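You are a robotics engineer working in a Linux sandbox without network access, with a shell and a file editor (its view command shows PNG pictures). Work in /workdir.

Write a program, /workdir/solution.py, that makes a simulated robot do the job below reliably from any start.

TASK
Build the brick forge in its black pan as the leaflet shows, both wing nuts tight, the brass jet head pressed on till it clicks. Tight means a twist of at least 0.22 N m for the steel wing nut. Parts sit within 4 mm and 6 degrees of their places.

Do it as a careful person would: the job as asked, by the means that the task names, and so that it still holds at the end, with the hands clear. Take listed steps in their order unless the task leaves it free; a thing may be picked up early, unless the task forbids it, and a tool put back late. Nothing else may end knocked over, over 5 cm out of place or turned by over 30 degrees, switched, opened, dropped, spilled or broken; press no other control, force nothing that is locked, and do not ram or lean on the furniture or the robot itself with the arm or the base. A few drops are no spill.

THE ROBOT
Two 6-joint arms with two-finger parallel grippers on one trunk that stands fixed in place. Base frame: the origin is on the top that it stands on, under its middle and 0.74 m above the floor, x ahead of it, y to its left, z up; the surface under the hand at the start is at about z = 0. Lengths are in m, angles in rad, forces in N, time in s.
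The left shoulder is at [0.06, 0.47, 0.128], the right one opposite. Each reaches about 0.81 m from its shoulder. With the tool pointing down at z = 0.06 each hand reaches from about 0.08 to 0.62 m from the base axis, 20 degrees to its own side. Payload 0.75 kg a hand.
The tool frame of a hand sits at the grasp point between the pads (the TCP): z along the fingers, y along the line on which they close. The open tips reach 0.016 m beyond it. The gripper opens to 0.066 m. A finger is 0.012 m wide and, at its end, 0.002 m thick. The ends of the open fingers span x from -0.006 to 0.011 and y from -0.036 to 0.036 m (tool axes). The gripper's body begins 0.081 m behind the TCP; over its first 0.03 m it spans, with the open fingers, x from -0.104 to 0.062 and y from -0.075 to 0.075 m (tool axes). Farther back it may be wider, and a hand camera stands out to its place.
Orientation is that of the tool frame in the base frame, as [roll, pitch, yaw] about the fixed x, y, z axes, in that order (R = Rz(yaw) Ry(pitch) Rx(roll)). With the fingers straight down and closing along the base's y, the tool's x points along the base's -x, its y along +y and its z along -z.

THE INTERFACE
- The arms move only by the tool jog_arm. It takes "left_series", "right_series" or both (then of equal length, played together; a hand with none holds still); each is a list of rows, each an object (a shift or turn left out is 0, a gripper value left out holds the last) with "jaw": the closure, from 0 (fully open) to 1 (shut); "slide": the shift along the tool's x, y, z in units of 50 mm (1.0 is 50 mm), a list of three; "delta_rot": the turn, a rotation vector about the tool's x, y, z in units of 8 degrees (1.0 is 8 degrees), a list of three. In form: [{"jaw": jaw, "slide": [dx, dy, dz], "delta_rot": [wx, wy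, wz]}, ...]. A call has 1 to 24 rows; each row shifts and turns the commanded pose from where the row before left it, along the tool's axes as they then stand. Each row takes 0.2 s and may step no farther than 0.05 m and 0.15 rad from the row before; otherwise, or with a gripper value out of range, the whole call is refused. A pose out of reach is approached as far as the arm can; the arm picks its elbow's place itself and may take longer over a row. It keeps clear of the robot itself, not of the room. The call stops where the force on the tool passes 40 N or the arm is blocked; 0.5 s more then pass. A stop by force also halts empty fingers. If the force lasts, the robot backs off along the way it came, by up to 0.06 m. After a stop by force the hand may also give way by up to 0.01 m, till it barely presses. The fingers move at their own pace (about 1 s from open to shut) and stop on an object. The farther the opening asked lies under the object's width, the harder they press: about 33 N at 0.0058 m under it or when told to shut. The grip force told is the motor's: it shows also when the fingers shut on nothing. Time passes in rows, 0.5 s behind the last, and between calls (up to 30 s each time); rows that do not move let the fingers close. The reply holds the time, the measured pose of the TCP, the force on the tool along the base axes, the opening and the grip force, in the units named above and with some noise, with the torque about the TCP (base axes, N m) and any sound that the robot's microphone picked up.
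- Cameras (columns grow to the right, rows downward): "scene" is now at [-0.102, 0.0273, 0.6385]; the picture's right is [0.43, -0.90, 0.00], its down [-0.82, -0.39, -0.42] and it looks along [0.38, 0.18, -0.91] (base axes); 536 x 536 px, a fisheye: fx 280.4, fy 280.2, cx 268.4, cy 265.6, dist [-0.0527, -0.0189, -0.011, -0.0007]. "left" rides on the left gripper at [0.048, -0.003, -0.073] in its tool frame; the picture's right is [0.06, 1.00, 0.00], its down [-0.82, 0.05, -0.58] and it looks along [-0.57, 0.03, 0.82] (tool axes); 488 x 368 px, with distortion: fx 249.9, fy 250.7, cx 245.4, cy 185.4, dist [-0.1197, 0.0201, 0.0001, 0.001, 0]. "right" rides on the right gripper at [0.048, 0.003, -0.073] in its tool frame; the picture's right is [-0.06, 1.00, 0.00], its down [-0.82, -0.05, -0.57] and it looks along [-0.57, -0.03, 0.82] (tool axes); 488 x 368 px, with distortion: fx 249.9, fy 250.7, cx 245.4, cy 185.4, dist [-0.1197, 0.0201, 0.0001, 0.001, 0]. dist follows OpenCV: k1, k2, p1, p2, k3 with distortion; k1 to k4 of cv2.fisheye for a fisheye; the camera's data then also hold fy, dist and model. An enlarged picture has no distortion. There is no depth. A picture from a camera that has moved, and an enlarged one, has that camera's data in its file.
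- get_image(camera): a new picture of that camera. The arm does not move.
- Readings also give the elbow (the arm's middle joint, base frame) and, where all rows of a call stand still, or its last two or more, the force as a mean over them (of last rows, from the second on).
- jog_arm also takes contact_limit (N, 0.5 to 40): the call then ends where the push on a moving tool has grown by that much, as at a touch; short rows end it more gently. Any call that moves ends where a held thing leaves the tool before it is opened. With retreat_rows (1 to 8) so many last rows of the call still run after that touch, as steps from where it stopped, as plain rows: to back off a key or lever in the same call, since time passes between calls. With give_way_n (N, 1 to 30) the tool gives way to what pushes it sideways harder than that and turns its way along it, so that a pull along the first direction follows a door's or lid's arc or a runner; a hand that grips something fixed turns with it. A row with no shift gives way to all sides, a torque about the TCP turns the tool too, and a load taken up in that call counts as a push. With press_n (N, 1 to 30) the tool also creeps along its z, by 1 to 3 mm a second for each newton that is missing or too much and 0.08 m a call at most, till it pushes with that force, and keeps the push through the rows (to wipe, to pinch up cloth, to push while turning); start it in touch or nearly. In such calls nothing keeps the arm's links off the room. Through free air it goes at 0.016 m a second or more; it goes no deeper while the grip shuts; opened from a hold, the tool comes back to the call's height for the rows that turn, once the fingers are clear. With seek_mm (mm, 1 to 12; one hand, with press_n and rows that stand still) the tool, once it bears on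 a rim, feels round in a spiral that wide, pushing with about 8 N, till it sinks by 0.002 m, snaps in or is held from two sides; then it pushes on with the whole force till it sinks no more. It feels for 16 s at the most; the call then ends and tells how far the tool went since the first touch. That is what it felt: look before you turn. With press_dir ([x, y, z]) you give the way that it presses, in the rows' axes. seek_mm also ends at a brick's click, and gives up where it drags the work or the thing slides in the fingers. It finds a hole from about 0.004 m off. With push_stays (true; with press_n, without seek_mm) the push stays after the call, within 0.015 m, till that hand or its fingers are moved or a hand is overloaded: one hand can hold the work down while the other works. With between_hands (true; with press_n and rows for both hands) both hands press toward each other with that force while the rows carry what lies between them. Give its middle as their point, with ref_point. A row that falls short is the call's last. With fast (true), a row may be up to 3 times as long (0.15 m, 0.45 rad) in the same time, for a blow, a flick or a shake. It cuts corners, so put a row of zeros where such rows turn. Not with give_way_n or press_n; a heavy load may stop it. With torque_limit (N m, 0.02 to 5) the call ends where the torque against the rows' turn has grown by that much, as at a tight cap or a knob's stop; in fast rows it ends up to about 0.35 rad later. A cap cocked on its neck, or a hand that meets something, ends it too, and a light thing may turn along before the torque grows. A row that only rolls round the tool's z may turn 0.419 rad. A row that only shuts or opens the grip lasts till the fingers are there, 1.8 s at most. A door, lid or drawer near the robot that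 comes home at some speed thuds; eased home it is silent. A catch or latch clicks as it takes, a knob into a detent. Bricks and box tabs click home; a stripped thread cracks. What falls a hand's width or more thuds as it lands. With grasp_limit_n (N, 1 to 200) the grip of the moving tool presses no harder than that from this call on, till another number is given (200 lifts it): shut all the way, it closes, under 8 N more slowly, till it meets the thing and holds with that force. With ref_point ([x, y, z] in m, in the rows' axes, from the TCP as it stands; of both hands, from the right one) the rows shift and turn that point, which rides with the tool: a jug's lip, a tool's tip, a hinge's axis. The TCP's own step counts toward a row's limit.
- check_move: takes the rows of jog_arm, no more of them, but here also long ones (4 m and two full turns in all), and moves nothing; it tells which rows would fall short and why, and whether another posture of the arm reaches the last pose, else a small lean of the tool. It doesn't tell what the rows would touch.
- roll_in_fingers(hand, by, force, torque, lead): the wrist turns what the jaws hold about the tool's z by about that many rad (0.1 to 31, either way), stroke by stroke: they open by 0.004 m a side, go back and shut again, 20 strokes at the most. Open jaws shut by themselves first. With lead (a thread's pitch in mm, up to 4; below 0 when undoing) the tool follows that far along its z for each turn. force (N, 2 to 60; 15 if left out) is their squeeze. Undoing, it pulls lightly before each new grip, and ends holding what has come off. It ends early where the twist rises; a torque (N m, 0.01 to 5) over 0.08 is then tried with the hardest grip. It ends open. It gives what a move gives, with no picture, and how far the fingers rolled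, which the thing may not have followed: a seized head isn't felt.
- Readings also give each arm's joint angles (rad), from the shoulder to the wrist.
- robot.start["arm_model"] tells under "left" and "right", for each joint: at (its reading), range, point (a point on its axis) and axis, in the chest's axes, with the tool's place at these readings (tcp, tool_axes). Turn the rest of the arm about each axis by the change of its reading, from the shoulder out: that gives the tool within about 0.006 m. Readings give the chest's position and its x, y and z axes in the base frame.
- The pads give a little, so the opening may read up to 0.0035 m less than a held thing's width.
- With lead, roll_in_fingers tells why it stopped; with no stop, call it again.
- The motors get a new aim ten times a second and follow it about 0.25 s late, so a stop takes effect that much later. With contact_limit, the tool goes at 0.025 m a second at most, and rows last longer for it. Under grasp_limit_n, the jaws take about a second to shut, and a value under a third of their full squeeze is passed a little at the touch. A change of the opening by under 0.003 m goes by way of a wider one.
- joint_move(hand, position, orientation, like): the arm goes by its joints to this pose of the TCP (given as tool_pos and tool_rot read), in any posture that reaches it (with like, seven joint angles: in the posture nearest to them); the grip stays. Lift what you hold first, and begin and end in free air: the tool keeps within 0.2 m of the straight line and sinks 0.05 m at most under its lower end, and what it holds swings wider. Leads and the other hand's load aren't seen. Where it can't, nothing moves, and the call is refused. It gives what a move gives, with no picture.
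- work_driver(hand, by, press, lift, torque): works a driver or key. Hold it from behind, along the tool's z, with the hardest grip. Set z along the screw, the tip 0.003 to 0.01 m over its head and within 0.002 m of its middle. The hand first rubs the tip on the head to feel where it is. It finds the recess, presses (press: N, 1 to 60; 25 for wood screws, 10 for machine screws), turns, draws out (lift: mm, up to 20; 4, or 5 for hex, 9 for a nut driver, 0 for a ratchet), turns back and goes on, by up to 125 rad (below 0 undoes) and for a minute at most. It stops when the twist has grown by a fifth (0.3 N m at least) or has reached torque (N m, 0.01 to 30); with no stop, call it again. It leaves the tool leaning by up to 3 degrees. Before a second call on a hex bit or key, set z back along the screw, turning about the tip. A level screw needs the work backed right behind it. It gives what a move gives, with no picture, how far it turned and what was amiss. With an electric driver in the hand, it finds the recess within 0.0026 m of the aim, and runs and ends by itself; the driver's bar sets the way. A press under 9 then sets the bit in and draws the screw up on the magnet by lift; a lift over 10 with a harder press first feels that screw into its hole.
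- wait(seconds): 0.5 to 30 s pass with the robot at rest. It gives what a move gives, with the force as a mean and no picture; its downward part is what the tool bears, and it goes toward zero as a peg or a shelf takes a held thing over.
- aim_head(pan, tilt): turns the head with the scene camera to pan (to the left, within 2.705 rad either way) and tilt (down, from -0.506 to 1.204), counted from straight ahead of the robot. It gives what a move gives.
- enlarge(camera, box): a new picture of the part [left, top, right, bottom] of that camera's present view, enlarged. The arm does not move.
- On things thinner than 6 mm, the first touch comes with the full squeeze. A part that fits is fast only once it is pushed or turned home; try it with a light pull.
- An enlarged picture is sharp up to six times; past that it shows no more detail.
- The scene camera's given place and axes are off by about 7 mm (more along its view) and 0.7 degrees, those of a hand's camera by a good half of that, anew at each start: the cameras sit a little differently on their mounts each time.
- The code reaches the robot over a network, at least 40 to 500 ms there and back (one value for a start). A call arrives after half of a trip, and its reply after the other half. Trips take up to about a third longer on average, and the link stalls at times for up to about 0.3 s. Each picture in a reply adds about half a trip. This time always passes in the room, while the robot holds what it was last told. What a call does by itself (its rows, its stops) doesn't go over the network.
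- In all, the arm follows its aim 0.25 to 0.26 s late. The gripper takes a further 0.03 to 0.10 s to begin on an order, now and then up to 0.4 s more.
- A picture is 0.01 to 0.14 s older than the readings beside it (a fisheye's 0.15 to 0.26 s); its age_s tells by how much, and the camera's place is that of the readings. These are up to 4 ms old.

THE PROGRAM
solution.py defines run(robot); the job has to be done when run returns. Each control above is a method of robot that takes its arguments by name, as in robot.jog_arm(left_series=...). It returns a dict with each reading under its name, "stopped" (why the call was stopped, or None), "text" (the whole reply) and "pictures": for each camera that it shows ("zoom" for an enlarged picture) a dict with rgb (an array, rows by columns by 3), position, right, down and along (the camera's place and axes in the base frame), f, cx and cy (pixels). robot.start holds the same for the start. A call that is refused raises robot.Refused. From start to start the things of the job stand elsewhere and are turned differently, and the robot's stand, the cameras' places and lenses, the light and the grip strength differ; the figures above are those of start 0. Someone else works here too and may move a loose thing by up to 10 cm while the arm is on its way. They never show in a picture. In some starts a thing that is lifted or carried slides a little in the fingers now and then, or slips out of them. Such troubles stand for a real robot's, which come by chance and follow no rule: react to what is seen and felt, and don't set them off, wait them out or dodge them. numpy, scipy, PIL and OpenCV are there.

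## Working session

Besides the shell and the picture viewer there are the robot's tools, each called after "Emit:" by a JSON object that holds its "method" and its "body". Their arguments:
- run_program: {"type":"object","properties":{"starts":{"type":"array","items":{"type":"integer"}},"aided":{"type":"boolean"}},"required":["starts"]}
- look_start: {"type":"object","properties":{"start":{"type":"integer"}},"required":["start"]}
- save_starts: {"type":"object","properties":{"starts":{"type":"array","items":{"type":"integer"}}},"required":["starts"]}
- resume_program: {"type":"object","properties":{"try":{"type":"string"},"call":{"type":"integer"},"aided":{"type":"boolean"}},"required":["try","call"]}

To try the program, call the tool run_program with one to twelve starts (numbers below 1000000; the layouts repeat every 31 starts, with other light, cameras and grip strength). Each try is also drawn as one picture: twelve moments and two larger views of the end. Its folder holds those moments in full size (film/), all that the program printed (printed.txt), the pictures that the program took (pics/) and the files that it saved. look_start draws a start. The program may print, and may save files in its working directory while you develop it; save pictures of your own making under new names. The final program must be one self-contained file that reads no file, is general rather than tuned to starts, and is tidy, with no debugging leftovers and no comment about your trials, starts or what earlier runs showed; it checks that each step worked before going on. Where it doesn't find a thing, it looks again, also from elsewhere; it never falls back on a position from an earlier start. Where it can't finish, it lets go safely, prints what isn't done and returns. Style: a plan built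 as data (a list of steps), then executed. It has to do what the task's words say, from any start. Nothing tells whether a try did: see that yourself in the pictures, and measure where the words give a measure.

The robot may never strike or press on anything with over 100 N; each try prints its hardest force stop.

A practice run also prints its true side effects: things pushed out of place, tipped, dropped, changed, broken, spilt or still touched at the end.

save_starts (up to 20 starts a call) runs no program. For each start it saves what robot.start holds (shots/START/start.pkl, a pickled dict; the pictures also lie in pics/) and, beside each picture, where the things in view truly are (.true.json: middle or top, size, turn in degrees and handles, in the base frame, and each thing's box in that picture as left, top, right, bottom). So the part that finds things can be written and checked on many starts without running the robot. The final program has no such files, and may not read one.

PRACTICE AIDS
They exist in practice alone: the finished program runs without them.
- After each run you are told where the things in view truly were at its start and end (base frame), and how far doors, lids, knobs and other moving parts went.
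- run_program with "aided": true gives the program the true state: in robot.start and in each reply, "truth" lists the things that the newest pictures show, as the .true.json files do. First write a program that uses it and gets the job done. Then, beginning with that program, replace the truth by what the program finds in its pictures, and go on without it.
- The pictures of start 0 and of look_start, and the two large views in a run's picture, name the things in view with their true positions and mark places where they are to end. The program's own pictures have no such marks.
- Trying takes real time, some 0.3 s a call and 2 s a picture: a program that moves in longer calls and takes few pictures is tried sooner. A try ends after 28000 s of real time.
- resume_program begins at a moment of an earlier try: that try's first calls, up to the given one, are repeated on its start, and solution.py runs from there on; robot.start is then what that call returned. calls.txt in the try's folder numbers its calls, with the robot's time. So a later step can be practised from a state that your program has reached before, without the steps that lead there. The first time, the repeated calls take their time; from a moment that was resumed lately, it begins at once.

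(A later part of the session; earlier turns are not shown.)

```bash
cd /workdir/dev; export OMP_NUM_THREADS=1 OPENBLAS_NUM_THREADS=1; timeout 570 python t14.py 26 22 24 27 29 30 0 17; cat /tmp/o1 | tail -n +8
```

```text
26 43s  | tile L0(1.5)[tile]>[0.17 0.09]>R20(1.2) | back L41(1.5 g5.6/10.7) | wall L0(0.9)[first wall]>[0.17 0.09]>R20(0.6) | wall L10(0.6) | roof R20(0.3) | nut L0(0.8) | nut L26(2.5)[first nut]>[0.17 0.03]>R0(0.1) | tube R20(0.3) | jet R20(1.1) | door R0(1.0)
22 32s  | tile L20(1.4) | back DRAG[back wall]l(2.4) [180.  -0. -20.]>[0.57 0.21] L34(0.6) | wall R20(0.6) | wall L20(0.6) | roof R34(0.7) | nut L0(0.1) | nut R0(0.1) | tube R-56(1.8)[tube]>[0.17 0.09]>L34(0.6) | jet R27(0.7) | door R0(1.0)
24 55s  | tile L20(1.3) | back L34(0.6) | wall L41(0.9 g2.7/10.4) | wall L20(0.6) | roof R34(0.7) | nut L0(0.1) | nut L34(1.8) out[6. 6.][first nut]>[0.17 0.09]>R0(0.4) | tube R34(0.8) | jet R-90(3.5n)[jet head]>[ 0.2  -0.15]>R-42(2.3)[jet head]>[ 0.2  -0.15]>R27(0.7) | door L0(1.0) out[-12.   0.]
27 71s L0(0.6n)[door]>[0.14 0.18]> | tile L0(1.0) | back L34(0.8 g10.4/9.4) | wall L20(0.6) | wall L20(0.6) | roof R0(1.1)[roof]>[ 0.17 -0.09]>L34(0.8 g10.6/10.0) | nut L0(0.1) | nut L10(1.3)[second nut]>[ 0.2  -0.09]>R0(0.8) | tube R-56(1.9)[tube]>[0.17 0.09]>L20(0.3) | jet R41(0.9) | door L0(1.0)
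29 52s  | tile L20(1.3) | back L34(0.6) | wall L41(0.9 g2.2/10.4) | wall L20(0.6) | roof R34(0.7) | nut L0(0.1) | nut L0(0.5)[second nut]>[ 0.17 -0.09]>R0(0.1) | tube R34(0.6) | jet R27(0.7) | door L0(1.0)
30 101s  | tile L20(1.3) | back L41(1.2 g10.6/9.9) out[8. 0.] | wall L41(0.9 g8.9/10.4) | wall L20(0.6) | roof R34(0.7) | nut L0(0.1) | nut L48(1.4)[second nut]>[0.17 0.  ]>R0(0.1) | tube R56(2.8)[tube]>[0.17 0.03]>L-56(1.8)[tube]>[0.17 0.09]>L34(0.6) | jet R48(1.7) out[-6. -6.] | door R0(1.0)
0 48s  | tile L20(1.3) | back L34(0.6) | wall L41(0.9 g3.1/10.5) | wall L20(0.6) | roof R34(0.7) | nut L0(0.1) | nut L0(0.4)[second nut]>[ 0.17 -0.  ]>R0(0.1) | tube R34(0.6) | jet R27(1.2) | door L0(1.0)
17 51s  | tile L0(1.2 g10.4/9.8) | back L41(0.9 g10.5/9.3) | wall L20(0.6) | wall L20(0.6) | roof R48(2.4 g7.9/10.8) | nut L0(0.1) | nut L0(1.4)[second nut]>[0.17 0.09]>R0(1.1) | tube R41(0.7) | jet L20(0.5) | door R0(1.0)
034_start22 74s [] {'leaflet': 1.57}
034_start24 68s [] {'leaflet': 1.56, 'tube': 1.29}
034_start27 66s [] {}
034_start28 69s [] {'leaflet': 1.51}
032_start93 69s [] {'leaflet': 1.6}
032_start95 68s [] {'leaflet': 1.59}
032_start99 68s [] {'leaflet': 1.51, 'jet head': 1.34}
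```

```bash
cd /workdir; ls; wc -l src/*.py; cat solution.py; cat /tmp/o1 | tail -30; ps aux | grep python | head
```

```text
dev
pics
runs
shots
solution.py
src
start0
   106 src/p0_head.py
   205 src/p1_shapes.py
   156 src/p2_see.py
   175 src/p3_arm.py
   177 src/p4_world.py
   140 src/p5_route.py
   109 src/p6_find.py
   791 src/p7_job.py
   291 src/p8_steps.py
  2150 total
import sys; sys.path.insert(0,'/workdir/dev')
from harness import *
run=full()
038_start57 73s ['second nut is nut 18'] {'second nut': 1.37}
038_start58 67s ['jet head is jet 15'] {}
038_start59 71s ['jet head is jet 28'] {'leaflet': 1.54, 'second nut': 1.58}
038_start60 55s [] {'leaflet': 1.53}
038_start61 70s [] {'leaflet': 1.56, 'tube': 1.54}
038_start126 66s [] {'leaflet': 1.6}
034_start20 62s [] {'leaflet': 1.57}
034_start22 74s [] {'leaflet': 1.57}
034_start24 68s [] {'leaflet': 1.56, 'tube': 1.29}
034_start27 66s [] {}
034_start28 69s [] {'leaflet': 1.51}
032_start93 69s [] {'leaflet': 1.6}
032_start95 68s [] {'leaflet': 1.59}
032_start99 68s [] {'leaflet': 1.51, 'jet head': 1.34}
032_start100 64s [] {'leaflet': 1.54}
032_start102 54s [] {'leaflet': 1.61, 'roof': 1.53}
032_start105 57s [] {}
032_start106 62s [] {'leaflet': 1.53}
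032_start107 71s [] {'leaflet': 1.58}
032_start109 58s [] {'leaflet': 1.58}
032_start110 48s [] {'leaflet': 1.58}
032_start111 60s [] {'leaflet': 1.55}
agent    12355  0.0  0.0   4320  2640 ?        S    07:34   0:00 grep python
```

```bash
cd /workdir; cat src/p8*.py
```

```text
# ---------------------------------------------------------------- the steps

NUT_START_Z, NUT_SEAT_Z = ROD_Z - 0.0045, ROOF_Z + STRAP_Z + 0.0015
RUN_DOWN = 33.5     # turn from the start of the thread that leaves a nut just over the strap
STROKE_END = 2.6    # of the last joint, either way
CAUGHT = 6.5        # N of pull that a nut withstands only on its thread
TIGHT = 0.6         # N m as read; this includes the joint's own friction
DOOR_Z = 0.055


def make_room(job, step):
    """Moves away the parts that the growing forge would wall in."""
    bare = job.obstacles([name for name in job.loose() if PARTS[name] in KINDS])
    ghosts, frames = [], dict(pan=job.world.at('pan'))
    for later in (later for later in PLAN if later.lead is not None):
        for name in (name for name in job.loose() if PARTS[name] == later.kind):
            now, then = (job.access(name, job.world.at(name), obstacles) for obstacles in (bare, bare + ghosts))
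            task = job.aside(name, ghosts) if then > max(now + 0.5, 1.6) else None
            if task:
                job.set_down(job.pick(task))
        frames[later.kind] = frames[later.base] @ later.place
        ghosts.append((frames[later.kind], SHAPES[later.kind]))


def set_in(job, step):
    """Lets a part down into its place."""
    task = job.fetch(step)
    job.lower(task)
    job.release(task.name, task.side)
    job.confirm(task)
    return task


def start_nut(job, step):
    """Sets a nut on its rod and gives it its first turn; a light pull tells that the thread has caught."""
    task = job.fetch(step)
    side, arm = task.side, job.arms[task.side]
    task = task._replace(place=task.place @ turn(Z, job.world.joints(side, job.tool_for(task))[5] + STROKE_END))
    job.travel(side, job.tool_for(task, task.lead))
    for press in (0.003, 0.005, 0.007):
        job.bring(side, job.tool_for(task, shift(z=task.touch + 0.01)), 0.001)
        job.check_hold(task, ['pan'])
        job.bring(side, job.tool_for(task, shift(z=task.touch + 0.003)), 0.0006)
        job.move(side, job.tool_for(task, shift(z=-press)), 0.002, free=False)
        if arm.roll(2 * STROKE_END, 0.23):
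            raise Trouble(f'the {task.name} does not turn')
        before = job.world.tool(side)
        for lift in (0.003, 0.005, 0.007):
            job.move(side, shift(z=lift) @ before, 0.002, free=False)
            if arm.force[2] < -CAUGHT:
                job.let_go(task.name, side, OPEN)
                return task
        job.move(side, shift(z=0.015) @ before, 0.003)
        arm.roll(-2 * STROKE_END)
    raise Trouble(f'the thread of the {task.name} does not catch')


def nut_task(job, step):
    """The task by which a nut came onto the step's rod."""
    return next(task for task in job.done if task and np.allclose(task.place[:2, 3], step.place[:2, 3]))


def turn_nut(job, task, angle, doubt=3):
    """Notes that a nut has been screwed down by this angle, give or take doubt (degrees)."""
    yaw = heading(inv(job.world.at('pan')) @ job.world.at(task.name)) - angle
    job.turned[task.name] = job.turned.get(task.name, 2 * STROKE_END) + angle
    height = max(NUT_START_Z - PITCH * job.turned[task.name] / (2 * np.pi), NUT_SEAT_Z)
    job.world.seat(task.name, 'pan', planar(*task.place[:2, 3], yaw, height), spread(np.array([0.4, 0.4, 1]), np.array([1, 1, doubt])))


def see_wings(job, task):
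    """Looks how far a nut has truly followed the fingers."""
    view, found = job.hand_view(task.side), []
    job.world.loosen('roof', spread(0.5, 0.4))
    job.study(view, ['pan', 'roof'])
    for ahead in np.arange(-90, 90, 22.5) * DEG:
        turn_nut(job, task, ahead, 8)
        fit = job.world.measure(view, task.name, need=np.inf)
        found += [(fit.share, ahead - fit.motion[5])] if fit else []
        turn_nut(job, task, -ahead)
    share, ahead = max(found, default=(0, 0))
    if share < 0.6:
        raise Trouble(f'the {task.name} is not seen on its rod')
    turn_nut(job, task, ahead)
    job.study(view, [task.name])


def regrip_nut(job, task):
    """Brings the open hand to a nut on its rod, turned well back, and shuts it on the hub."""
    world, side, arm = job.world, task.side, job.arms[task.side]

    def grasp():
        goals = world.at(task.name) @ turn(Z, np.array([0, np.pi])) @ tool_pose(0.021 * Z)
        return goals[np.argmin(np.abs(world.joints(side, goals)[:, 5] + 1.3))]

    turn_nut(job, task, 0)
    if np.linalg.norm((world.tool(side) - grasp())[:3, 3]) > 0.01:
        job.park(OTHER[side])
        arm.grip(OPEN)
        job.travel(side, grasp() @ shift(z=-0.035))
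        see_wings(job, task)
        job.bring(side, world.tool(side) @ shift(*(inv(world.tool(side)) @ grasp())[:3, 3]), 0.003)
    if arm.roll(world.joints(side, grasp())[5] - arm.q[5]):
        raise Trouble('the open hand met something')
    job.bring(side, grasp(), 0.001, 4)
    arm.grip(0)
    if not job.grips(task.name, side):
        raise Trouble(f'the fingers did not close on the hub of the {task.name}')


def screw(job, task, enough):
    """Screws a nut down by half turns, until it has made enough turns or is tight.  Tells whether it is tight."""
    arm = job.arms[task.side]
    for stroke in range(20):
        regrip_nut(job, task)
        start, far = arm.q[5], job.turned[task.name] + np.pi < RUN_DOWN + 1
        end = min(start + np.pi, 2.9)
        met = arm.roll(end - start, 0.27 if far else 0.14, torque_limit=0.2 if far else 0.12)
        for _ in range(60 if met else 0):
            if abs(arm.torque[2]) > TIGHT or arm.q[5] > end - 0.02:
                break
            arm.roll(0.1 if abs(arm.torque[2]) < 0.35 else 0.035, 0.04)
        tight, slipped = abs(arm.torque[2]) > TIGHT, not job.grips(task.name, task.side)
        turn_nut(job, task, arm.q[5] - start)
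        if met:
            arm.roll(-0.15)
        arm.grip(OPEN)
        if met or slipped or stroke % 4 == 0:
            see_wings(job, task)
        if tight or job.turned[task.name] > enough:
            return tight
    raise Trouble(f'the {task.name} does not get tight')


def run_down(job, step):
    """Runs a nut down to just over the strap.  Tightened alone, it would lever the roof up."""
    task = nut_task(job, step)
    if screw(job, task, RUN_DOWN - np.pi / 2):
        raise Trouble(f'the {task.name} binds above the strap')
    return task


def tighten(job, step):
    """Screws a nut down until it withstands the twist TIGHT, and looks whether it bears on the strap."""
    task = nut_task(job, step)._replace(place=step.place)
    screw(job, task, np.inf)
    job.move(task.side, shift(z=0.035) @ job.world.tool(task.side), 0.01)
    job.world.loosen(task.name, spread(np.array([0, 0, 3]), 0))
    if job.look(task.side, task.name, ['pan']) and job.offset(task)[0][2] > 0.003:
        raise Trouble(f'the {task.name} binds above the strap')
    return task


def press_on(job, step):
    """Sets the jet head on the tube and presses until it clicks."""
    job.world.seat('tube', 'roof', job.done[-1].place, spread(np.array([0.7, 0.7, 0.3]), 1.2))
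    task = job.fetch(step)
    side, arm = task.side, job.arms[task.side]
    job.lower(task)
    seat = job.tool_for(task)
    for depth in np.arange(0.006, 0.04, 0.003):
        if arm.clicked or arm.force[2] > 32:
            break
        job.follow(side, (shift(z=-depth) @ seat)[None], free=False)
    arm.unload()
    if not arm.clicked:
        raise Trouble('the jet head did not click')
    job.release(task.name, task.side)
    return task


def lean_in(job, step):
    """Stands the door in its slot against the outer rim, leaning away from the roof so that the fingers have room."""
    task = job.fetch(step._replace(place=DOOR_LEANING))
    job.lower(task)
    job.move(task.side, job.tool_for(task, shift(-0.006, 0, -0.001)), 0.002, free=False)
    job.release(task.name, task.side)
    job.world.loosen(task.name, spread(2, 6))
    if not job.look(task.side, task.name, ['pan']):
        raise Trouble('the door is not seen in its slot')


def stand_door(job, step):
    """Leans the door into its slot and pushes its top toward the walls with the shut fingers."""
    world = job.world
    if 'door' not in world.poses or np.linalg.norm((inv(world.at('pan')) @ world.at('door') - step.place)[:3, 3]) > 0.006 \
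            or tilt(world.at('door')) > 14 * DEG:
        lean_in(job, step)
    leaning = job.tried[-1]
    task, side = leaning._replace(place=planar(*step.place[:2, 3], heading(leaning.place), FLOOR_Z)), leaning.side
    R = (world.at('pan') @ leaning.place @ leaning.tool)[:3, :3]

    def tips(p):
        return pose(R, p) @ shift(-0.003, 0, -0.016)

    inward, across = world.at('pan')[:3, 0], world.at('door')[:3, 1]
    top = apply(world.at('door'), DOOR_Z * Z) + 0.011 * across * np.sign(across @ inward)
    job.arms[side].grip(0)
    if np.linalg.norm(world.tool(side)[:3, 3] - top) > 0.1:
        job.travel(side, tips(top) @ shift(z=-0.04))
        job.look(side, 'door', ['pan'])
    job.bring(side, tips(top + 0.006 * Z), 0.001)
    job.move(side, tips(top - 0.003 * Z), 0.003, free=False)
    job.move(side, tips(apply(world.at('pan') @ task.place, (DOOR_Z - 0.008) * Z) + 0.008 * inward), 0.002, free=False)
    job.move(side, world.tool(side) @ shift(z=-0.05), 0.008)
    job.arms[side].grip(OPEN)
    world.loosen('door', spread(2, np.array([10, 1, 2])))
    job.look(side, 'door', ['pan'])
    job.park(side)
    job.confirm(task)
    return task


DOOR_LEAN = 17 * DEG
DOOR_LEANING = shift(-0.129 + 0.01 * np.tan(DOOR_LEAN), 0, FLOOR_Z) @ turn(Y, -DOOR_LEAN) @ planar(0.016, 0, np.pi / 2)
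UPRIGHT = np.zeros(1)

PLAN = [
    Step('make room around the pan', make_room),
    Step('lay the hearth tile', set_in, 'tile', 'pan', planar(-0.0165, 0, 0, FLOOR_Z), shift(z=0.028), 0.008),
    Step('stand the back wall', set_in, 'back', 'pan', planar(0.0755, 0, np.pi / 2, FLOOR_Z), shift(z=0.04), 0.016),
    Step('stand the right wall', set_in, 'wall', 'pan', shift(-0.0165, -0.0475, FLOOR_Z), shift(-0.012, 0, 0.04), 0.016),
    Step('stand the left wall', set_in, 'wall', 'pan', shift(-0.0165, 0.0475, FLOOR_Z), shift(-0.012, 0, 0.04), 0.016),
    Step('lay the roof on', set_in, 'roof', 'pan', shift(z=ROOF_Z), shift(z=0.035), 0.016),
    Step('start the left wing nut', start_nut, 'nut', 'pan', shift(0, ROD_Y, NUT_START_Z), shift(z=0.02), 0.0045, UPRIGHT),
    Step('run the left wing nut down', run_down, 'nut', 'pan', shift(0, ROD_Y, NUT_SEAT_Z)),
    Step('start the right wing nut', start_nut, 'nut', 'pan', shift(0, -ROD_Y, NUT_START_Z), shift(z=0.02), 0.0045, UPRIGHT),
    Step('run the right wing nut down', run_down, 'nut', 'pan', shift(0, -ROD_Y, NUT_SEAT_Z)),
    Step('tighten the right wing nut', tighten, 'nut', 'pan', shift(0, -ROD_Y, NUT_SEAT_Z)),
    Step('tighten the left wing nut', tighten, 'nut', 'pan', shift(0, ROD_Y, NUT_SEAT_Z)),
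    Step('tighten the right wing nut again', tighten, 'nut', 'pan', shift(0, -ROD_Y, NUT_SEAT_Z)),
    Step('put the burner tube in', set_in, 'tube', 'roof', shift(z=COLLAR_Z - FLANGE_Z), shift(z=0.07), 0.052),
    Step('press the jet head on', press_on, 'jet', 'tube', shift(z=TUBE_Z - 0.015), shift(z=0.04), 0.015),
    Step('stand the door in its slot', stand_door, 'door', 'pan', planar(-0.1125, 0, np.pi / 2, FLOOR_Z), shift(-0.008, 0, 0.03), 0.01),
]
ATTEMPTS = 8


def prepare(job):
    """Finds everything and learns the errors of both arms."""
    job.robot.aim_head(pan=0, tilt=1.1)
    job.world.head = view_pose(job.robot.get_image(camera='scene')['pictures']['scene'])
    job.survey(least=1.45)
    if 'pan' in job.missing():
        job.search()
    if 'pan' in job.missing():
        raise Trouble('the pan is not in sight')
    job.placed.append('pan')
    for side in ('right', 'left'):
        job.calibrate(side)
    job.search()
    job.begun = True


def carry_out(job, step):
    """Does one step, with fresh looks and other grasps after a trouble."""
    job.tried = []
    for attempt in range(ATTEMPTS):
        try:
            if attempt:
                job.recover()
            task = job.arrived(step) if job.tried else None
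            if not task:
                if step.lead is not None and not any(PARTS[name] == step.kind for name in job.loose()):
                    job.survey()
                    job.search()
                task = step.action(job, step)
        except (Trouble, job.robot.Refused) as trouble:
            print(f'{step.title}: {trouble}')
        else:
            job.done.append(task)
            job.placed += [task.name] if task and task.name not in job.placed else []
            return
    raise Trouble(f'could not {step.title}')


def run(robot):
    job = Job(robot)
    try:
        prepare(job)
        for step in PLAN:
            carry_out(job, step)
        for side in job.arms:
            job.park(side)
        print('The forge is built.')
    except (Trouble, robot.Refused) as trouble:
        print(f'Stopped: {trouble}.  Not done:', ', '.join(step.title for step in PLAN[len(job.done):]))
        try:
            job.recover()
        except (Trouble, robot.Refused) as trouble:
            print(f'The hands are not clear: {trouble}')
```

```bash
cd /workdir; sed -n 1,400p src/p7*.py
```

```text
# ---------------------------------------------------------------- looking

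HOVER = 0.06
AROUND = np.array([X, Y, Z, -X, -Y, -Z])
PARKED = {side: tool_pose(p + (0.22, 0.04 * np.sign(p[1]), 0.19), np.sign(p[1]) * 0.18) for side, p in SHOULDERS.items()}
# Where a hand searches from: its distance from the shoulder, and its bearing, yaw and lean toward the middle (degrees).
LOOKOUTS = [[(0.52, 28, 85, 20)], [(0.25, 0, 0, 0), (0.44, 10, 70, 0), (0.44, 40, 20, 0), (0.3, 70, 100, 0), (0.2, 40, 160, 0)]]
SIGHTED = spread(np.array([5, 5, 0.2]), np.array([0.1, 0.1, 6]))
NUDGED = spread(np.array([3, 3, 0.2]), np.array([0.1, 0.1, 3]))
FALLEN, PROPPED = spread(2.5, 2.5), spread(3, 7)
SLIDE = spread(np.array([4, 0.2, 4]), np.array([0.7, 5, 1.0]))
YAWS = {kind: np.arange(*degrees) * DEG for kind, degrees in dict(
    brick=(0, 180, 7.5), fallen=(0, 360, 10), tube=(0, 1), jet=(0, 1), pan=(-30, 31, 5), leaflet=(-30, 31, 3)).items()}


class Eyes:
    """Keeps the belief about the world up to date."""

    def __init__(self, robot):
        self.robot, self.world = robot, World(robot)
        self.arms, self.lens = self.world.arms, robot.start['pictures']['scene']
        self.frames = {side: (0, 0, *np.shape(robot.start['pictures'][side]['rgb'])[1::-1]) for side in self.arms}
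        self.placed, self.begun = [], False

    def loose(self):
        return [name for name in self.world.poses if name not in self.placed and name not in self.world.holder]

    def missing(self):
        return [name for name in PARTS if name not in self.world.poses]

    def scene_view(self, points, least=90):
        """An enlarged picture of the scene camera that holds these points."""
        lens, Q = self.lens, apply(inv(self.world.at('scene')), points)
        angle = np.arctan2(np.hypot(Q[:, 0], Q[:, 1]), Q[:, 2])
        radius = lens['f'] * angle * np.polyval(np.r_[lens['dist'][::-1], 1], angle ** 2)
        pixels = unit(Q[:, :2]) * radius[:, None] + (lens['cx'], lens['cy'])
        middle, half = (pixels.max(0) + pixels.min(0)) / 2, max(np.ptp(pixels, axis=0).max() + 12, least) / 2
        return self.world.picture('scene', np.r_[middle - half, middle + half])

    def table_views(self):
        return [self.scene_view(np.array(list(itertools.product(xs, ys, (0, 0.09)))))
                for xs in ((0.27, 0.68), (-0.04, 0.3)) for ys in ((0.14, 0.59), (-0.25, 0.25), (-0.59, -0.14))]

    def hand_view(self, side):
        return self.world.picture(side, self.frames[side])

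    def outline(self, names):
        return np.vstack([apply(self.world.at(name), solid.edges[0]) for name in names for solid in SHAPES[PARTS[name]]])

    def study(self, view, names):
        """Measures the named parts in a view; returns the fits of those that show."""
        fits = {name: self.world.measure(view, name) for name in names}
        return {name: fit for name, fit in fits.items() if fit}

    def weigh(self, name, views):
        """Measures a part in the views, in the order that suits them all best.  Above zero: it is there."""
        before, results = self.world.belief(), []
        for order in itertools.permutations(views):
            self.world.believe(before)
            fits = [fit for view in order for fit in self.study(view, [name]).values()]
            results.append((sum(fit.count * (fit.share - 0.5) for fit in fits), self.world.belief()))
            if all(fit.share > 0.7 for fit in fits):
                break
        score, belief = max(results, key=lambda row: row[0])
        self.world.believe(belief)
        return score

    def look(self, side, name, also=()):
        """Looks at a part with this hand's camera and the scene camera.  Tells whether it is where expected."""
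        views = [self.hand_view(side), self.scene_view(self.outline([name, *also]))]
        for view in views:
            self.study(view, [other for other in self.placed if other != name])
        return self.weigh(name, views) > 0

    def seek(self, side, name, near):
        """Searches for a part near a point."""
        self.world.forget(name)
        self.find([name], [self.hand_view(side), self.scene_view(near + 0.12 * AROUND)])

    def see_lying(self, side, name):
        """Tells apart, from nearby, the ways of lying that look alike from afar."""
        world, kind, view = self.world, PARTS[name], self.hand_view(side)
        before, under, found = world.belief(), ground(kind, world.at(name)), []
        under = inv(world.at('pan')) @ planar(*under[:2, 3], heading(under), under[2, 3])
        for rest, yaw in itertools.product(RESTS[kind][1:], (0, np.pi)):
            world.believe(before)
            world.seat(name, 'pan', under @ turn(Z, yaw) @ rest, FALLEN + level(SIGHTED, rest) / 2)
            fit = world.measure(view, name)
            found.append((fit.share if fit else 0, world.belief()))
        share, belief = max(found, key=lambda row: row[0])
        world.believe(belief if share > 0.6 else before)

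    def expect(self, side, name):
        """Looks at a loose part.  If it is not there, it is sought nearby."""
        if not self.look(side, name):
            self.seek(side, name, self.world.at(name)[:3, 3])
            raise Trouble(f'the {name} is not where it should be')

    def vacated(self, names):
        """Those of the named things in whose place the scene camera sees the bare table."""
        if not names:
            return []
        clues = Clues(self.scene_view(self.outline(names)), self.world.scene('scene', names))
        gone = [name for name in names if clues.vacant(self.world.at(name), PARTS[name])]
        return gone if len(names) == 1 else [name for name in gone if self.vacated([name])]

    def candidates(self, kind, sources):
        """Yields poses at which the colours suggest a thing of this kind, whether it lies askew there, and the source.

        Once the job has begun, a part may also have fallen against or onto other things.
        """
        upset = self.begun and kind in ASKEW
        grounds = [[(self.world.at('pan'), HOLDER[:1])] if 'pan' in self.world.poses else []] + [self.world.part_solids()[1:]] * upset
        terrains = [Terrain(ground, 0) for ground in grounds]
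        for number, rest in enumerate(RESTS[kind] + (ASKEW[kind] if upset else [])):
            yaws = YAWS['fallen'] if number else YAWS.get(kind, YAWS['brick'])
            for heaped, terrain in enumerate(terrains):
                found = [(*sighting, clues) for clues in sources for sighting in clues.sightings(kind, rest, terrain, yaws)]
                found = [row for row in found if not heaped or row[1][2, 3] > rest[2, 3] + 0.007]
                for _, T, clues in sorted(found, key=lambda row: -row[0])[:8]:
                    yield T, heaped or number >= len(RESTS[kind]), clues

    def judge(self, name, T, doubt, clues, sources):
        """How well a thing near T suits the source clues (nearly 2 for a clear sighting), and its pose as seen there."""
        self.world.put(name, T, doubt)
        fit = self.world.measure(clues.view, name, need=np.inf)
        self.world.forget(name)
        if not fit or fit.share < 0.5:
            return 0, T
        seen = T @ twist(fit.motion)
        against = min([other.support(seen, PARTS[name]) for other in sources if other.view.camera != clues.view.camera] + [0])
        return fit.share + clues.support(seen, PARTS[name]) + against, seen

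    def sight(self, name, sources, least):
        """Takes the best sighting of a thing that no missing look-alike suits better.  Tells whether there is one."""
        world, kind, best = self.world, PARTS[name], None
        rivals = [other for other in self.missing() if {PARTS[other], kind} == {'wall', 'back'}][:1]
        for T, askew, clues in self.candidates(kind, sources):
            doubt = level(SIGHTED, T) + askew * PROPPED
            score, seen = self.judge(name, T, doubt, clues, sources)
            if not askew:
                seen = planar(*seen[:2, 3], heading(seen @ inv(T)), T[2, 3]) @ pose(T[:3, :3])
            if score - 0.1 * askew > least and all(self.judge(other, seen @ shift(x), doubt, clues, sources)[0] < score
                                                   for other in rivals for x in (-0.012, 0.012)):
                least, best = score - 0.1 * askew, (seen, doubt, clues.view)
            if least > 1.8:
                break
        if best:
            world.put(name, *best[:2])
            world.measure(best[2], name)
            for clues in sources:
                clues.view.T = world.at(clues.view.camera)
                clues.add(world.at(name), SHAPES[kind])
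        return bool(best)

    def find(self, names, views, least=1.28):
        """Searches the views for things whose place is not known.  What is found may make others easier to see."""
        for view in views:
            view.T = self.world.at(view.camera)
        sources = [Clues(view, self.world.scene(view.camera)) for view in views] if names else []
        queue, unseen = list(names), []
        while queue:
            name = queue.pop(0)
            if self.sight(name, sources, 1.0 if name == 'leaflet' else least):
                queue, unseen = queue + unseen, []
            else:
                unseen.append(name)


# ---------------------------------------------------------------- moving

class Mover(Eyes):
    """Moves the hands, with what they hold, by the belief about the world."""

    def obstacles(self, but=()):
        return self.world.part_solids(but) + ([(self.world.at('pan'), SHED)] if 'pan' in self.world.poses else [])

    def held(self, side):
        return [name for name, holder in self.world.holder.items() if holder == side]

    def carried_points(self, side):
        return np.vstack([finger_points(self.arms[side].opening), PALM_SKIN]
                         + [apply(self.world.poses[name], SKINS[PARTS[name]]) for name in self.held(side)])

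    def follow(self, side, Ts, **options):
        stopped = self.arms[side].follow(self.world.joints(side, Ts), **options)
        if stopped:
            raise Trouble(f'the {side} arm was {stopped}')

    def move(self, side, goal, step, **options):
        self.follow(side, line(self.world.tool(side), eased(side, goal), step), **options)

    def travel(self, side, goal):
        """Takes the hand, and what it holds, over and around everything to the tool pose goal."""
        arm = self.arms[side]
        arm.sync()
        if not within_reach(side, self.world.tool(side)):
            arm.follow([arm.q.clip(LIMITS[0] + 0.08, LIMITS[1] - 0.08)])
        held, start = self.held(side), self.world.tool(side)
        obstacles = self.obstacles(held) + self.world.hand_solids(OTHER[side])
        for room in MARGINS:
            found = list(routes(side, start, eased(side, goal), self.carried_points(side), Terrain(obstacles, 0.8 * room), room,
                                cruise=0.15 if room > 0.02 and not held else 0))
            if found:
                break
        else:
            raise Trouble(f'no way for the {side} hand')
        up, across, down = found[-1]
        stride = 1 if held else int(room / 0.01)
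        for leg in (up, across[::-stride][::-1], down):
            if np.abs(leg[-1] - self.world.tool(side)).max() > 0.004 or len(leg) > 2:
                self.follow(side, leg)
                arm.sync()

    def park(self, side):
        if np.linalg.norm(self.world.tool(side)[:3, 3] - PARKED[side][:3, 3]) > 0.06:
            self.travel(side, PARKED[side])

    def foot(self, side):
        """Points in the tool's frame that matter most when the hand goes down: the held part's foot, or the fingertips."""
        for name in self.held(side):
            x, y, _ = SHAPES[PARTS[name]][0].half
            return apply(self.world.poses[name], [(a * x, b * y, 0) for a in (-0.8, 0.8) for b in (-0.8, 0.8)])
        return np.array([(x, y, 0.01) for x in (-0.02, 0.02) for y in (-0.02, 0.02)])

    def miss(self, side, goal):
        """How far the foot is from its place at the tool pose goal; height counts less."""
        foot = self.foot(side)
        return np.linalg.norm((apply(goal, foot) - apply(self.world.tool(side), foot)) * (1, 1, 0.3), axis=1).max()

    def nudge(self, side, goal, free=True):
        """A short move of the foot toward goal with the least travel of the joints, sparing the sticky shoulder."""
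        arm, T, frames = self.arms[side], self.world.tool(side), self.world.links(side)[0]
        here, there = apply(T, self.foot(side)), apply(goal, self.foot(side))
        weights = np.r_[np.tile((0.5, 0.5, 0.3), 4), np.full(3, 0.06)]
        A = weights[:, None] * np.vstack([screws(frames, p)[:3] for p in here] + [screws(frames, 0 * Z)[3:]])
        b = weights * np.r_[(there - here).ravel(), rotvec(goal[:3, :3] @ T[:3, :3].T)]
        damping = np.full(6, 0.02 ** 2)
        change = np.linalg.solve(A.T @ A + np.diag(damping), A.T @ b)
        if -0.3 * DEG < change[1] * arm.way[1] < 0 or change[1] < 0 and arm.overloaded():
            damping[1] = 1e3
            change = np.linalg.solve(A.T @ A + np.diag(damping), A.T @ b)
        rows = int(np.abs(there - here).max() / 0.003) + 1
        stopped = arm.follow(np.linspace(arm.q, arm.q + change, rows + 1)[1:], free)
        if stopped:
            raise Trouble(f'the {side} arm was {stopped}')

    def bring(self, side, goal, tolerance, tries=8):
        """Moves the tool straight to goal and corrects it until the foot is there."""
        goal = eased(side, goal)
        if np.abs(goal - self.world.tool(side)).max() > 0.012:
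            self.move(side, goal, 0.01)
        for _ in range(tries):
            if self.miss(side, goal) < tolerance:
                return
            self.nudge(side, goal)

    def look_from(self, side, p, yaw, lean=0.0):
        """A picture of the hand's camera from high over the table, or None where the hand cannot get there."""
        self.park(OTHER[side])
        goal = tool_pose(p, yaw, lean)
        if not within_reach(side, goal) or clearance(goal[None], self.carried_points(side), self.obstacles())[0] < 0.025:
            return None
        self.travel(side, goal)
        return self.hand_view(side)

    def calibrate(self, side):
        """Learns the errors of an arm and its camera from looks at the pan."""
        centre = self.world.at('pan')[:3, 3]
        bearing = np.arctan2(*(centre - SHOULDERS[side])[1::-1])
        for swing, lean in ((-70, 0), (0, 15), (70, 0)):
            yaw = bearing + swing * DEG
            view = self.look_from(side, centre - rot(bearing * Z) @ X * 0.09 - rot(yaw * Z) @ X * 0.07 + 0.2 * Z, yaw, lean * DEG)
            if view:
                self.study(view, self.placed)

    def survey(self, **options):
        """Looks over the whole table, with the hands out of the way, for whatever is missing or has moved."""
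        for side in self.arms:
            self.park(side)
        for name in self.vacated(self.loose()):
            self.world.forget(name)
        if self.missing():
            views = self.table_views()
            self.find([name for name in self.missing() if name == 'pan'], views)
            self.find(self.missing(), views, **options)

    def search(self):
        """Looks for what is still missing with the hands' cameras; at last, a doubtful sighting has to do."""
        for lookouts in LOOKOUTS:
            for side, shoulder in SHOULDERS.items():
                for distance, bearing, yaw, lean in lookouts:
                    inward = -np.sign(shoulder[1]) * DEG
                    p = shoulder * (1, 1, 0) + rot(inward * bearing * Z) @ X * distance + 0.21 * Z
                    view = self.look_from(side, p, inward * yaw, lean * DEG) if self.missing() else None
                    if view:
                        self.study(view, self.placed)
                        self.find(self.missing(), [view])
        if self.missing():
            self.survey(least=1.05)


# ---------------------------------------------------------------- picking and setting down

# The pads take a part that lies in the pose rest across the y there, with the TCP at this height and at one of these
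# shifts along x.  A fallen part is then turned about that y into its rest with the number righted.
# Where the hand comes aslant, by the angle roll about that x, the part tips to suit the pads.
Grip = namedtuple('Grip', 'width height shifts rest righted roll', defaults=((0,), np.eye(4), None, 0))
# Mass, whether the part is round where it is gripped, the number of turns that leave it the same, and its grips.
Kind = namedtuple('Kind', 'mass round symmetry grips')
KINDS = dict(
    tile=Kind(0.39, False, 2, [Grip(0.052, 0.026)]),
    back=Kind(0.3, False, 2, [Grip(0.032, 0.075)]),
    wall=Kind(0.35, False, 2, [Grip(0.032, 0.075, (0, -0.008, -0.016))]),
    door=Kind(0.25, False, 2, [Grip(0.032, 0.06, (0, -0.02)), Grip(0.032, 0.045, (0,), RESTS['door'][1], 0),
                               Grip(0.055, 0.023, (0,), RESTS['door'][2], 1)]),
    roof=Kind(0.6, True, 2, [Grip(0.0284, 0.049)]),
    nut=Kind(0.03, False, 2, [Grip(2 * HUB_R, 0.0195), Grip(0.047, 0.028, (0,), turn(Z, np.pi / 2))]
             + [Grip(0.047, 0, (0,), shift(-0.011) @ rest, righted) for rest, righted in zip(RESTS['nut'][1:], (0, 0, 1))]
             + [Grip(0.0045, 0.029, (0,), shift(wing), None, roll * DEG) for wing in (-0.0185, 0.0185) for roll in (0, -16, 16)]),
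    tube=Kind(0.1, True, 12, [Grip(0.021, 0.097), Grip(0.021, 0.119), Grip(0.021, 0.0145, (0,), shift(-0.03) @ RESTS['tube'][1], 0)]),
    jet=Kind(0.1, True, 12, [Grip(0.03, 0.024), Grip(0.03, 0.04), Grip(0.03, 0.015, (0,), RESTS['jet'][1], 0)]))
LEANS = np.array([0, 10, 20, 27, 34, 41, 48, -15, -27, -34]) * DEG
TIPPING = np.array([34, 41, 48, 55, -34, -41, -48, -55]) * DEG
ROLLS = np.arange(-35, 36, 5) * DEG     # of a hand that takes a brick aslant, about the brick's length
PAD = 0.01          # how far beyond the TCP the pads take a low part
WEDGED = 22         # N of pull that no loose part withstands
AIMS = (0, 0), (0, 0.002), (0, -0.002), (0.002, 0), (-0.002, 0)     # tried in turn where a part meets a rim

# A part of this kind goes to the pose place in the frame of the part base.  It comes by way of lead @ place,
# and would first meet a rim at the height touch over its place.  The hand may lean by the angles leans.
Step = namedtuple('Step', 'title action kind base place lead touch leans grip', defaults=(None,) * 5 + (LEANS, 0))
# One way to do a step: the part, the hand, its opening and its pose in the part's frame.  The place is one of
# the poses that look the same as the step's own, spot.
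Task = namedtuple('Task', 'cost name side opening tool base place lead touch spot grip', defaults=(None,) * 2)
# A part is slid over the table: the hand takes it at the pose tool and follows the path, both in the frame of the part as it lay.
Drag = namedtuple('Drag', 'cost name side opening tool path')


def cheapest(tasks):
    return min((task for task in tasks if task and np.isfinite(task.cost)), key=lambda task: task.cost, default=None)


class Job(Mover):
    """Picks parts up and sets them down."""

    def __init__(self, robot):
        super().__init__(robot)
        self.done, self.tried = [], []      # the tasks of the steps done, and those begun for the present one
        self.turned = {}                    # how far each nut has been turned on its rod
        self.wedged = None                  # the part that did not follow a pull
        self.widths = {}                    # of each part between the pads, as it was last picked up

    def grasps(self, step):
        """Tool poses in the part's frame and their costs, which are infinite where the hand would end in the table."""
        spec, grip = KINDS[step.kind], KINDS[step.kind].grips[step.grip]
        yaws, tools, costs = np.arange(0, 360, 30 if spec.round and grip.righted is None else 180) * DEG, [], []
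        ends = inv(self.world.at('pan')) @ self.world.at(step.base) @ step.place @ turn(Z, np.array([0, np.pi]))
        for yaw, lean, dx in itertools.product(yaws, step.leans, grip.shifts):
            height = max(grip.height, 0.001 - apply(tool_pose(0 * Z, 0, lean), FINGER_SKINS[1])[:, 2].min())
            aslant = shift(z=height - PAD) @ turn(X, grip.roll) @ shift(z=PAD)
            tools.append(inv(grip.rest) @ aslant @ turn(Z, yaw) @ tool_pose(dx * np.sign(lean) * X, 0, lean))
            cost = abs(lean) + (lean < 0) * 0.5 + (lean > 0.8) * 0.2 - 15 * dx + 0.3 * bool(step.grip) + 2 * abs(grip.roll)
            costs.append(cost if over_table(ends @ tools[-1], grip.width).any() else np.inf)
        return np.array(tools), np.array(costs)

    def rate(self, side, Ts, opening, obstacles):
        """Cost of standing at each tool pose: it grows near obstacles and limits, and is infinite at them."""
        q, cost = backward(side, Ts), np.full(len(Ts), np.inf)
        k = np.flatnonzero(within_reach(side, Ts) & over_table(Ts, opening, 0.005))
        if len(k):
            gap = np.minimum(clearance(Ts[k], finger_points(opening), obstacles, 0.01),
                             clearance(Ts[k], PALM_SKIN, obstacles, 0.016) - 0.006)
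            cost[k] = (np.where(gap < 0.001, np.inf, np.maximum(0.01 - gap, 0) * 150)
                       + np.maximum(0.75 - q[k, 2], 0) * 3 + np.maximum(np.abs(q[k, 5]) - 2.5, 0))
        return cost

    def drawn_out(self, name, source):
        """Where a part at source has to be slid to before it can be lifted: out from under the pan's plate."""
        plate, points = (self.world.at('pan'), SHAPES['pan'][:1]), SKINS[PARTS[name]]
        low = points[apply(source, points)[:, 2] < FLOOR_Z - 0.001]
        over = Terrain([plate], 0.006)
        if apply(source, points)[:, 2].min() > 0.012 or Terrain([plate], 0.003).headroom(source, low) > -0.003:
            return source
        others = [(T, [solid for solid in solids if solid is not plate[1][0]]) for T, solids in self.obstacles([name])]
        best = np.inf, source
        for angle in np.arange(0, 360, 15) * DEG:
            Ts = pose(p=np.outer(np.arange(1, 26) * 0.004, rot(angle * Z) @ X)) @ source
            clear = np.flatnonzero(over.headroom(Ts, low) > -0.003)
            if len(clear):
                gap = clearance(Ts[:clear[0] + 1], points, others, 0.01)
                best = min(best, (0.004 * clear[0] - 4 * gap.min() - 4 * gap[-1], Ts[clear[0]]), key=lambda row: row[0])
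        return best[1]

    def taking(self, step, name, source, obstacles):
        """For each hand, the cost of each grasp of the part at the pose source, and the opening to come with."""
        (tools, costs), free, found = self.grasps(step), self.drawn_out(name, source), {}
        openings = np.minimum(KINDS[step.kind].grips[step.grip].width + np.array([0.02, 0.008]), OPEN)
        for side in self.arms:
            stops = [source @ tools, eased(side, source @ tools @ shift(z=-HOVER))] + [free @ tools] * (free is not source)
```

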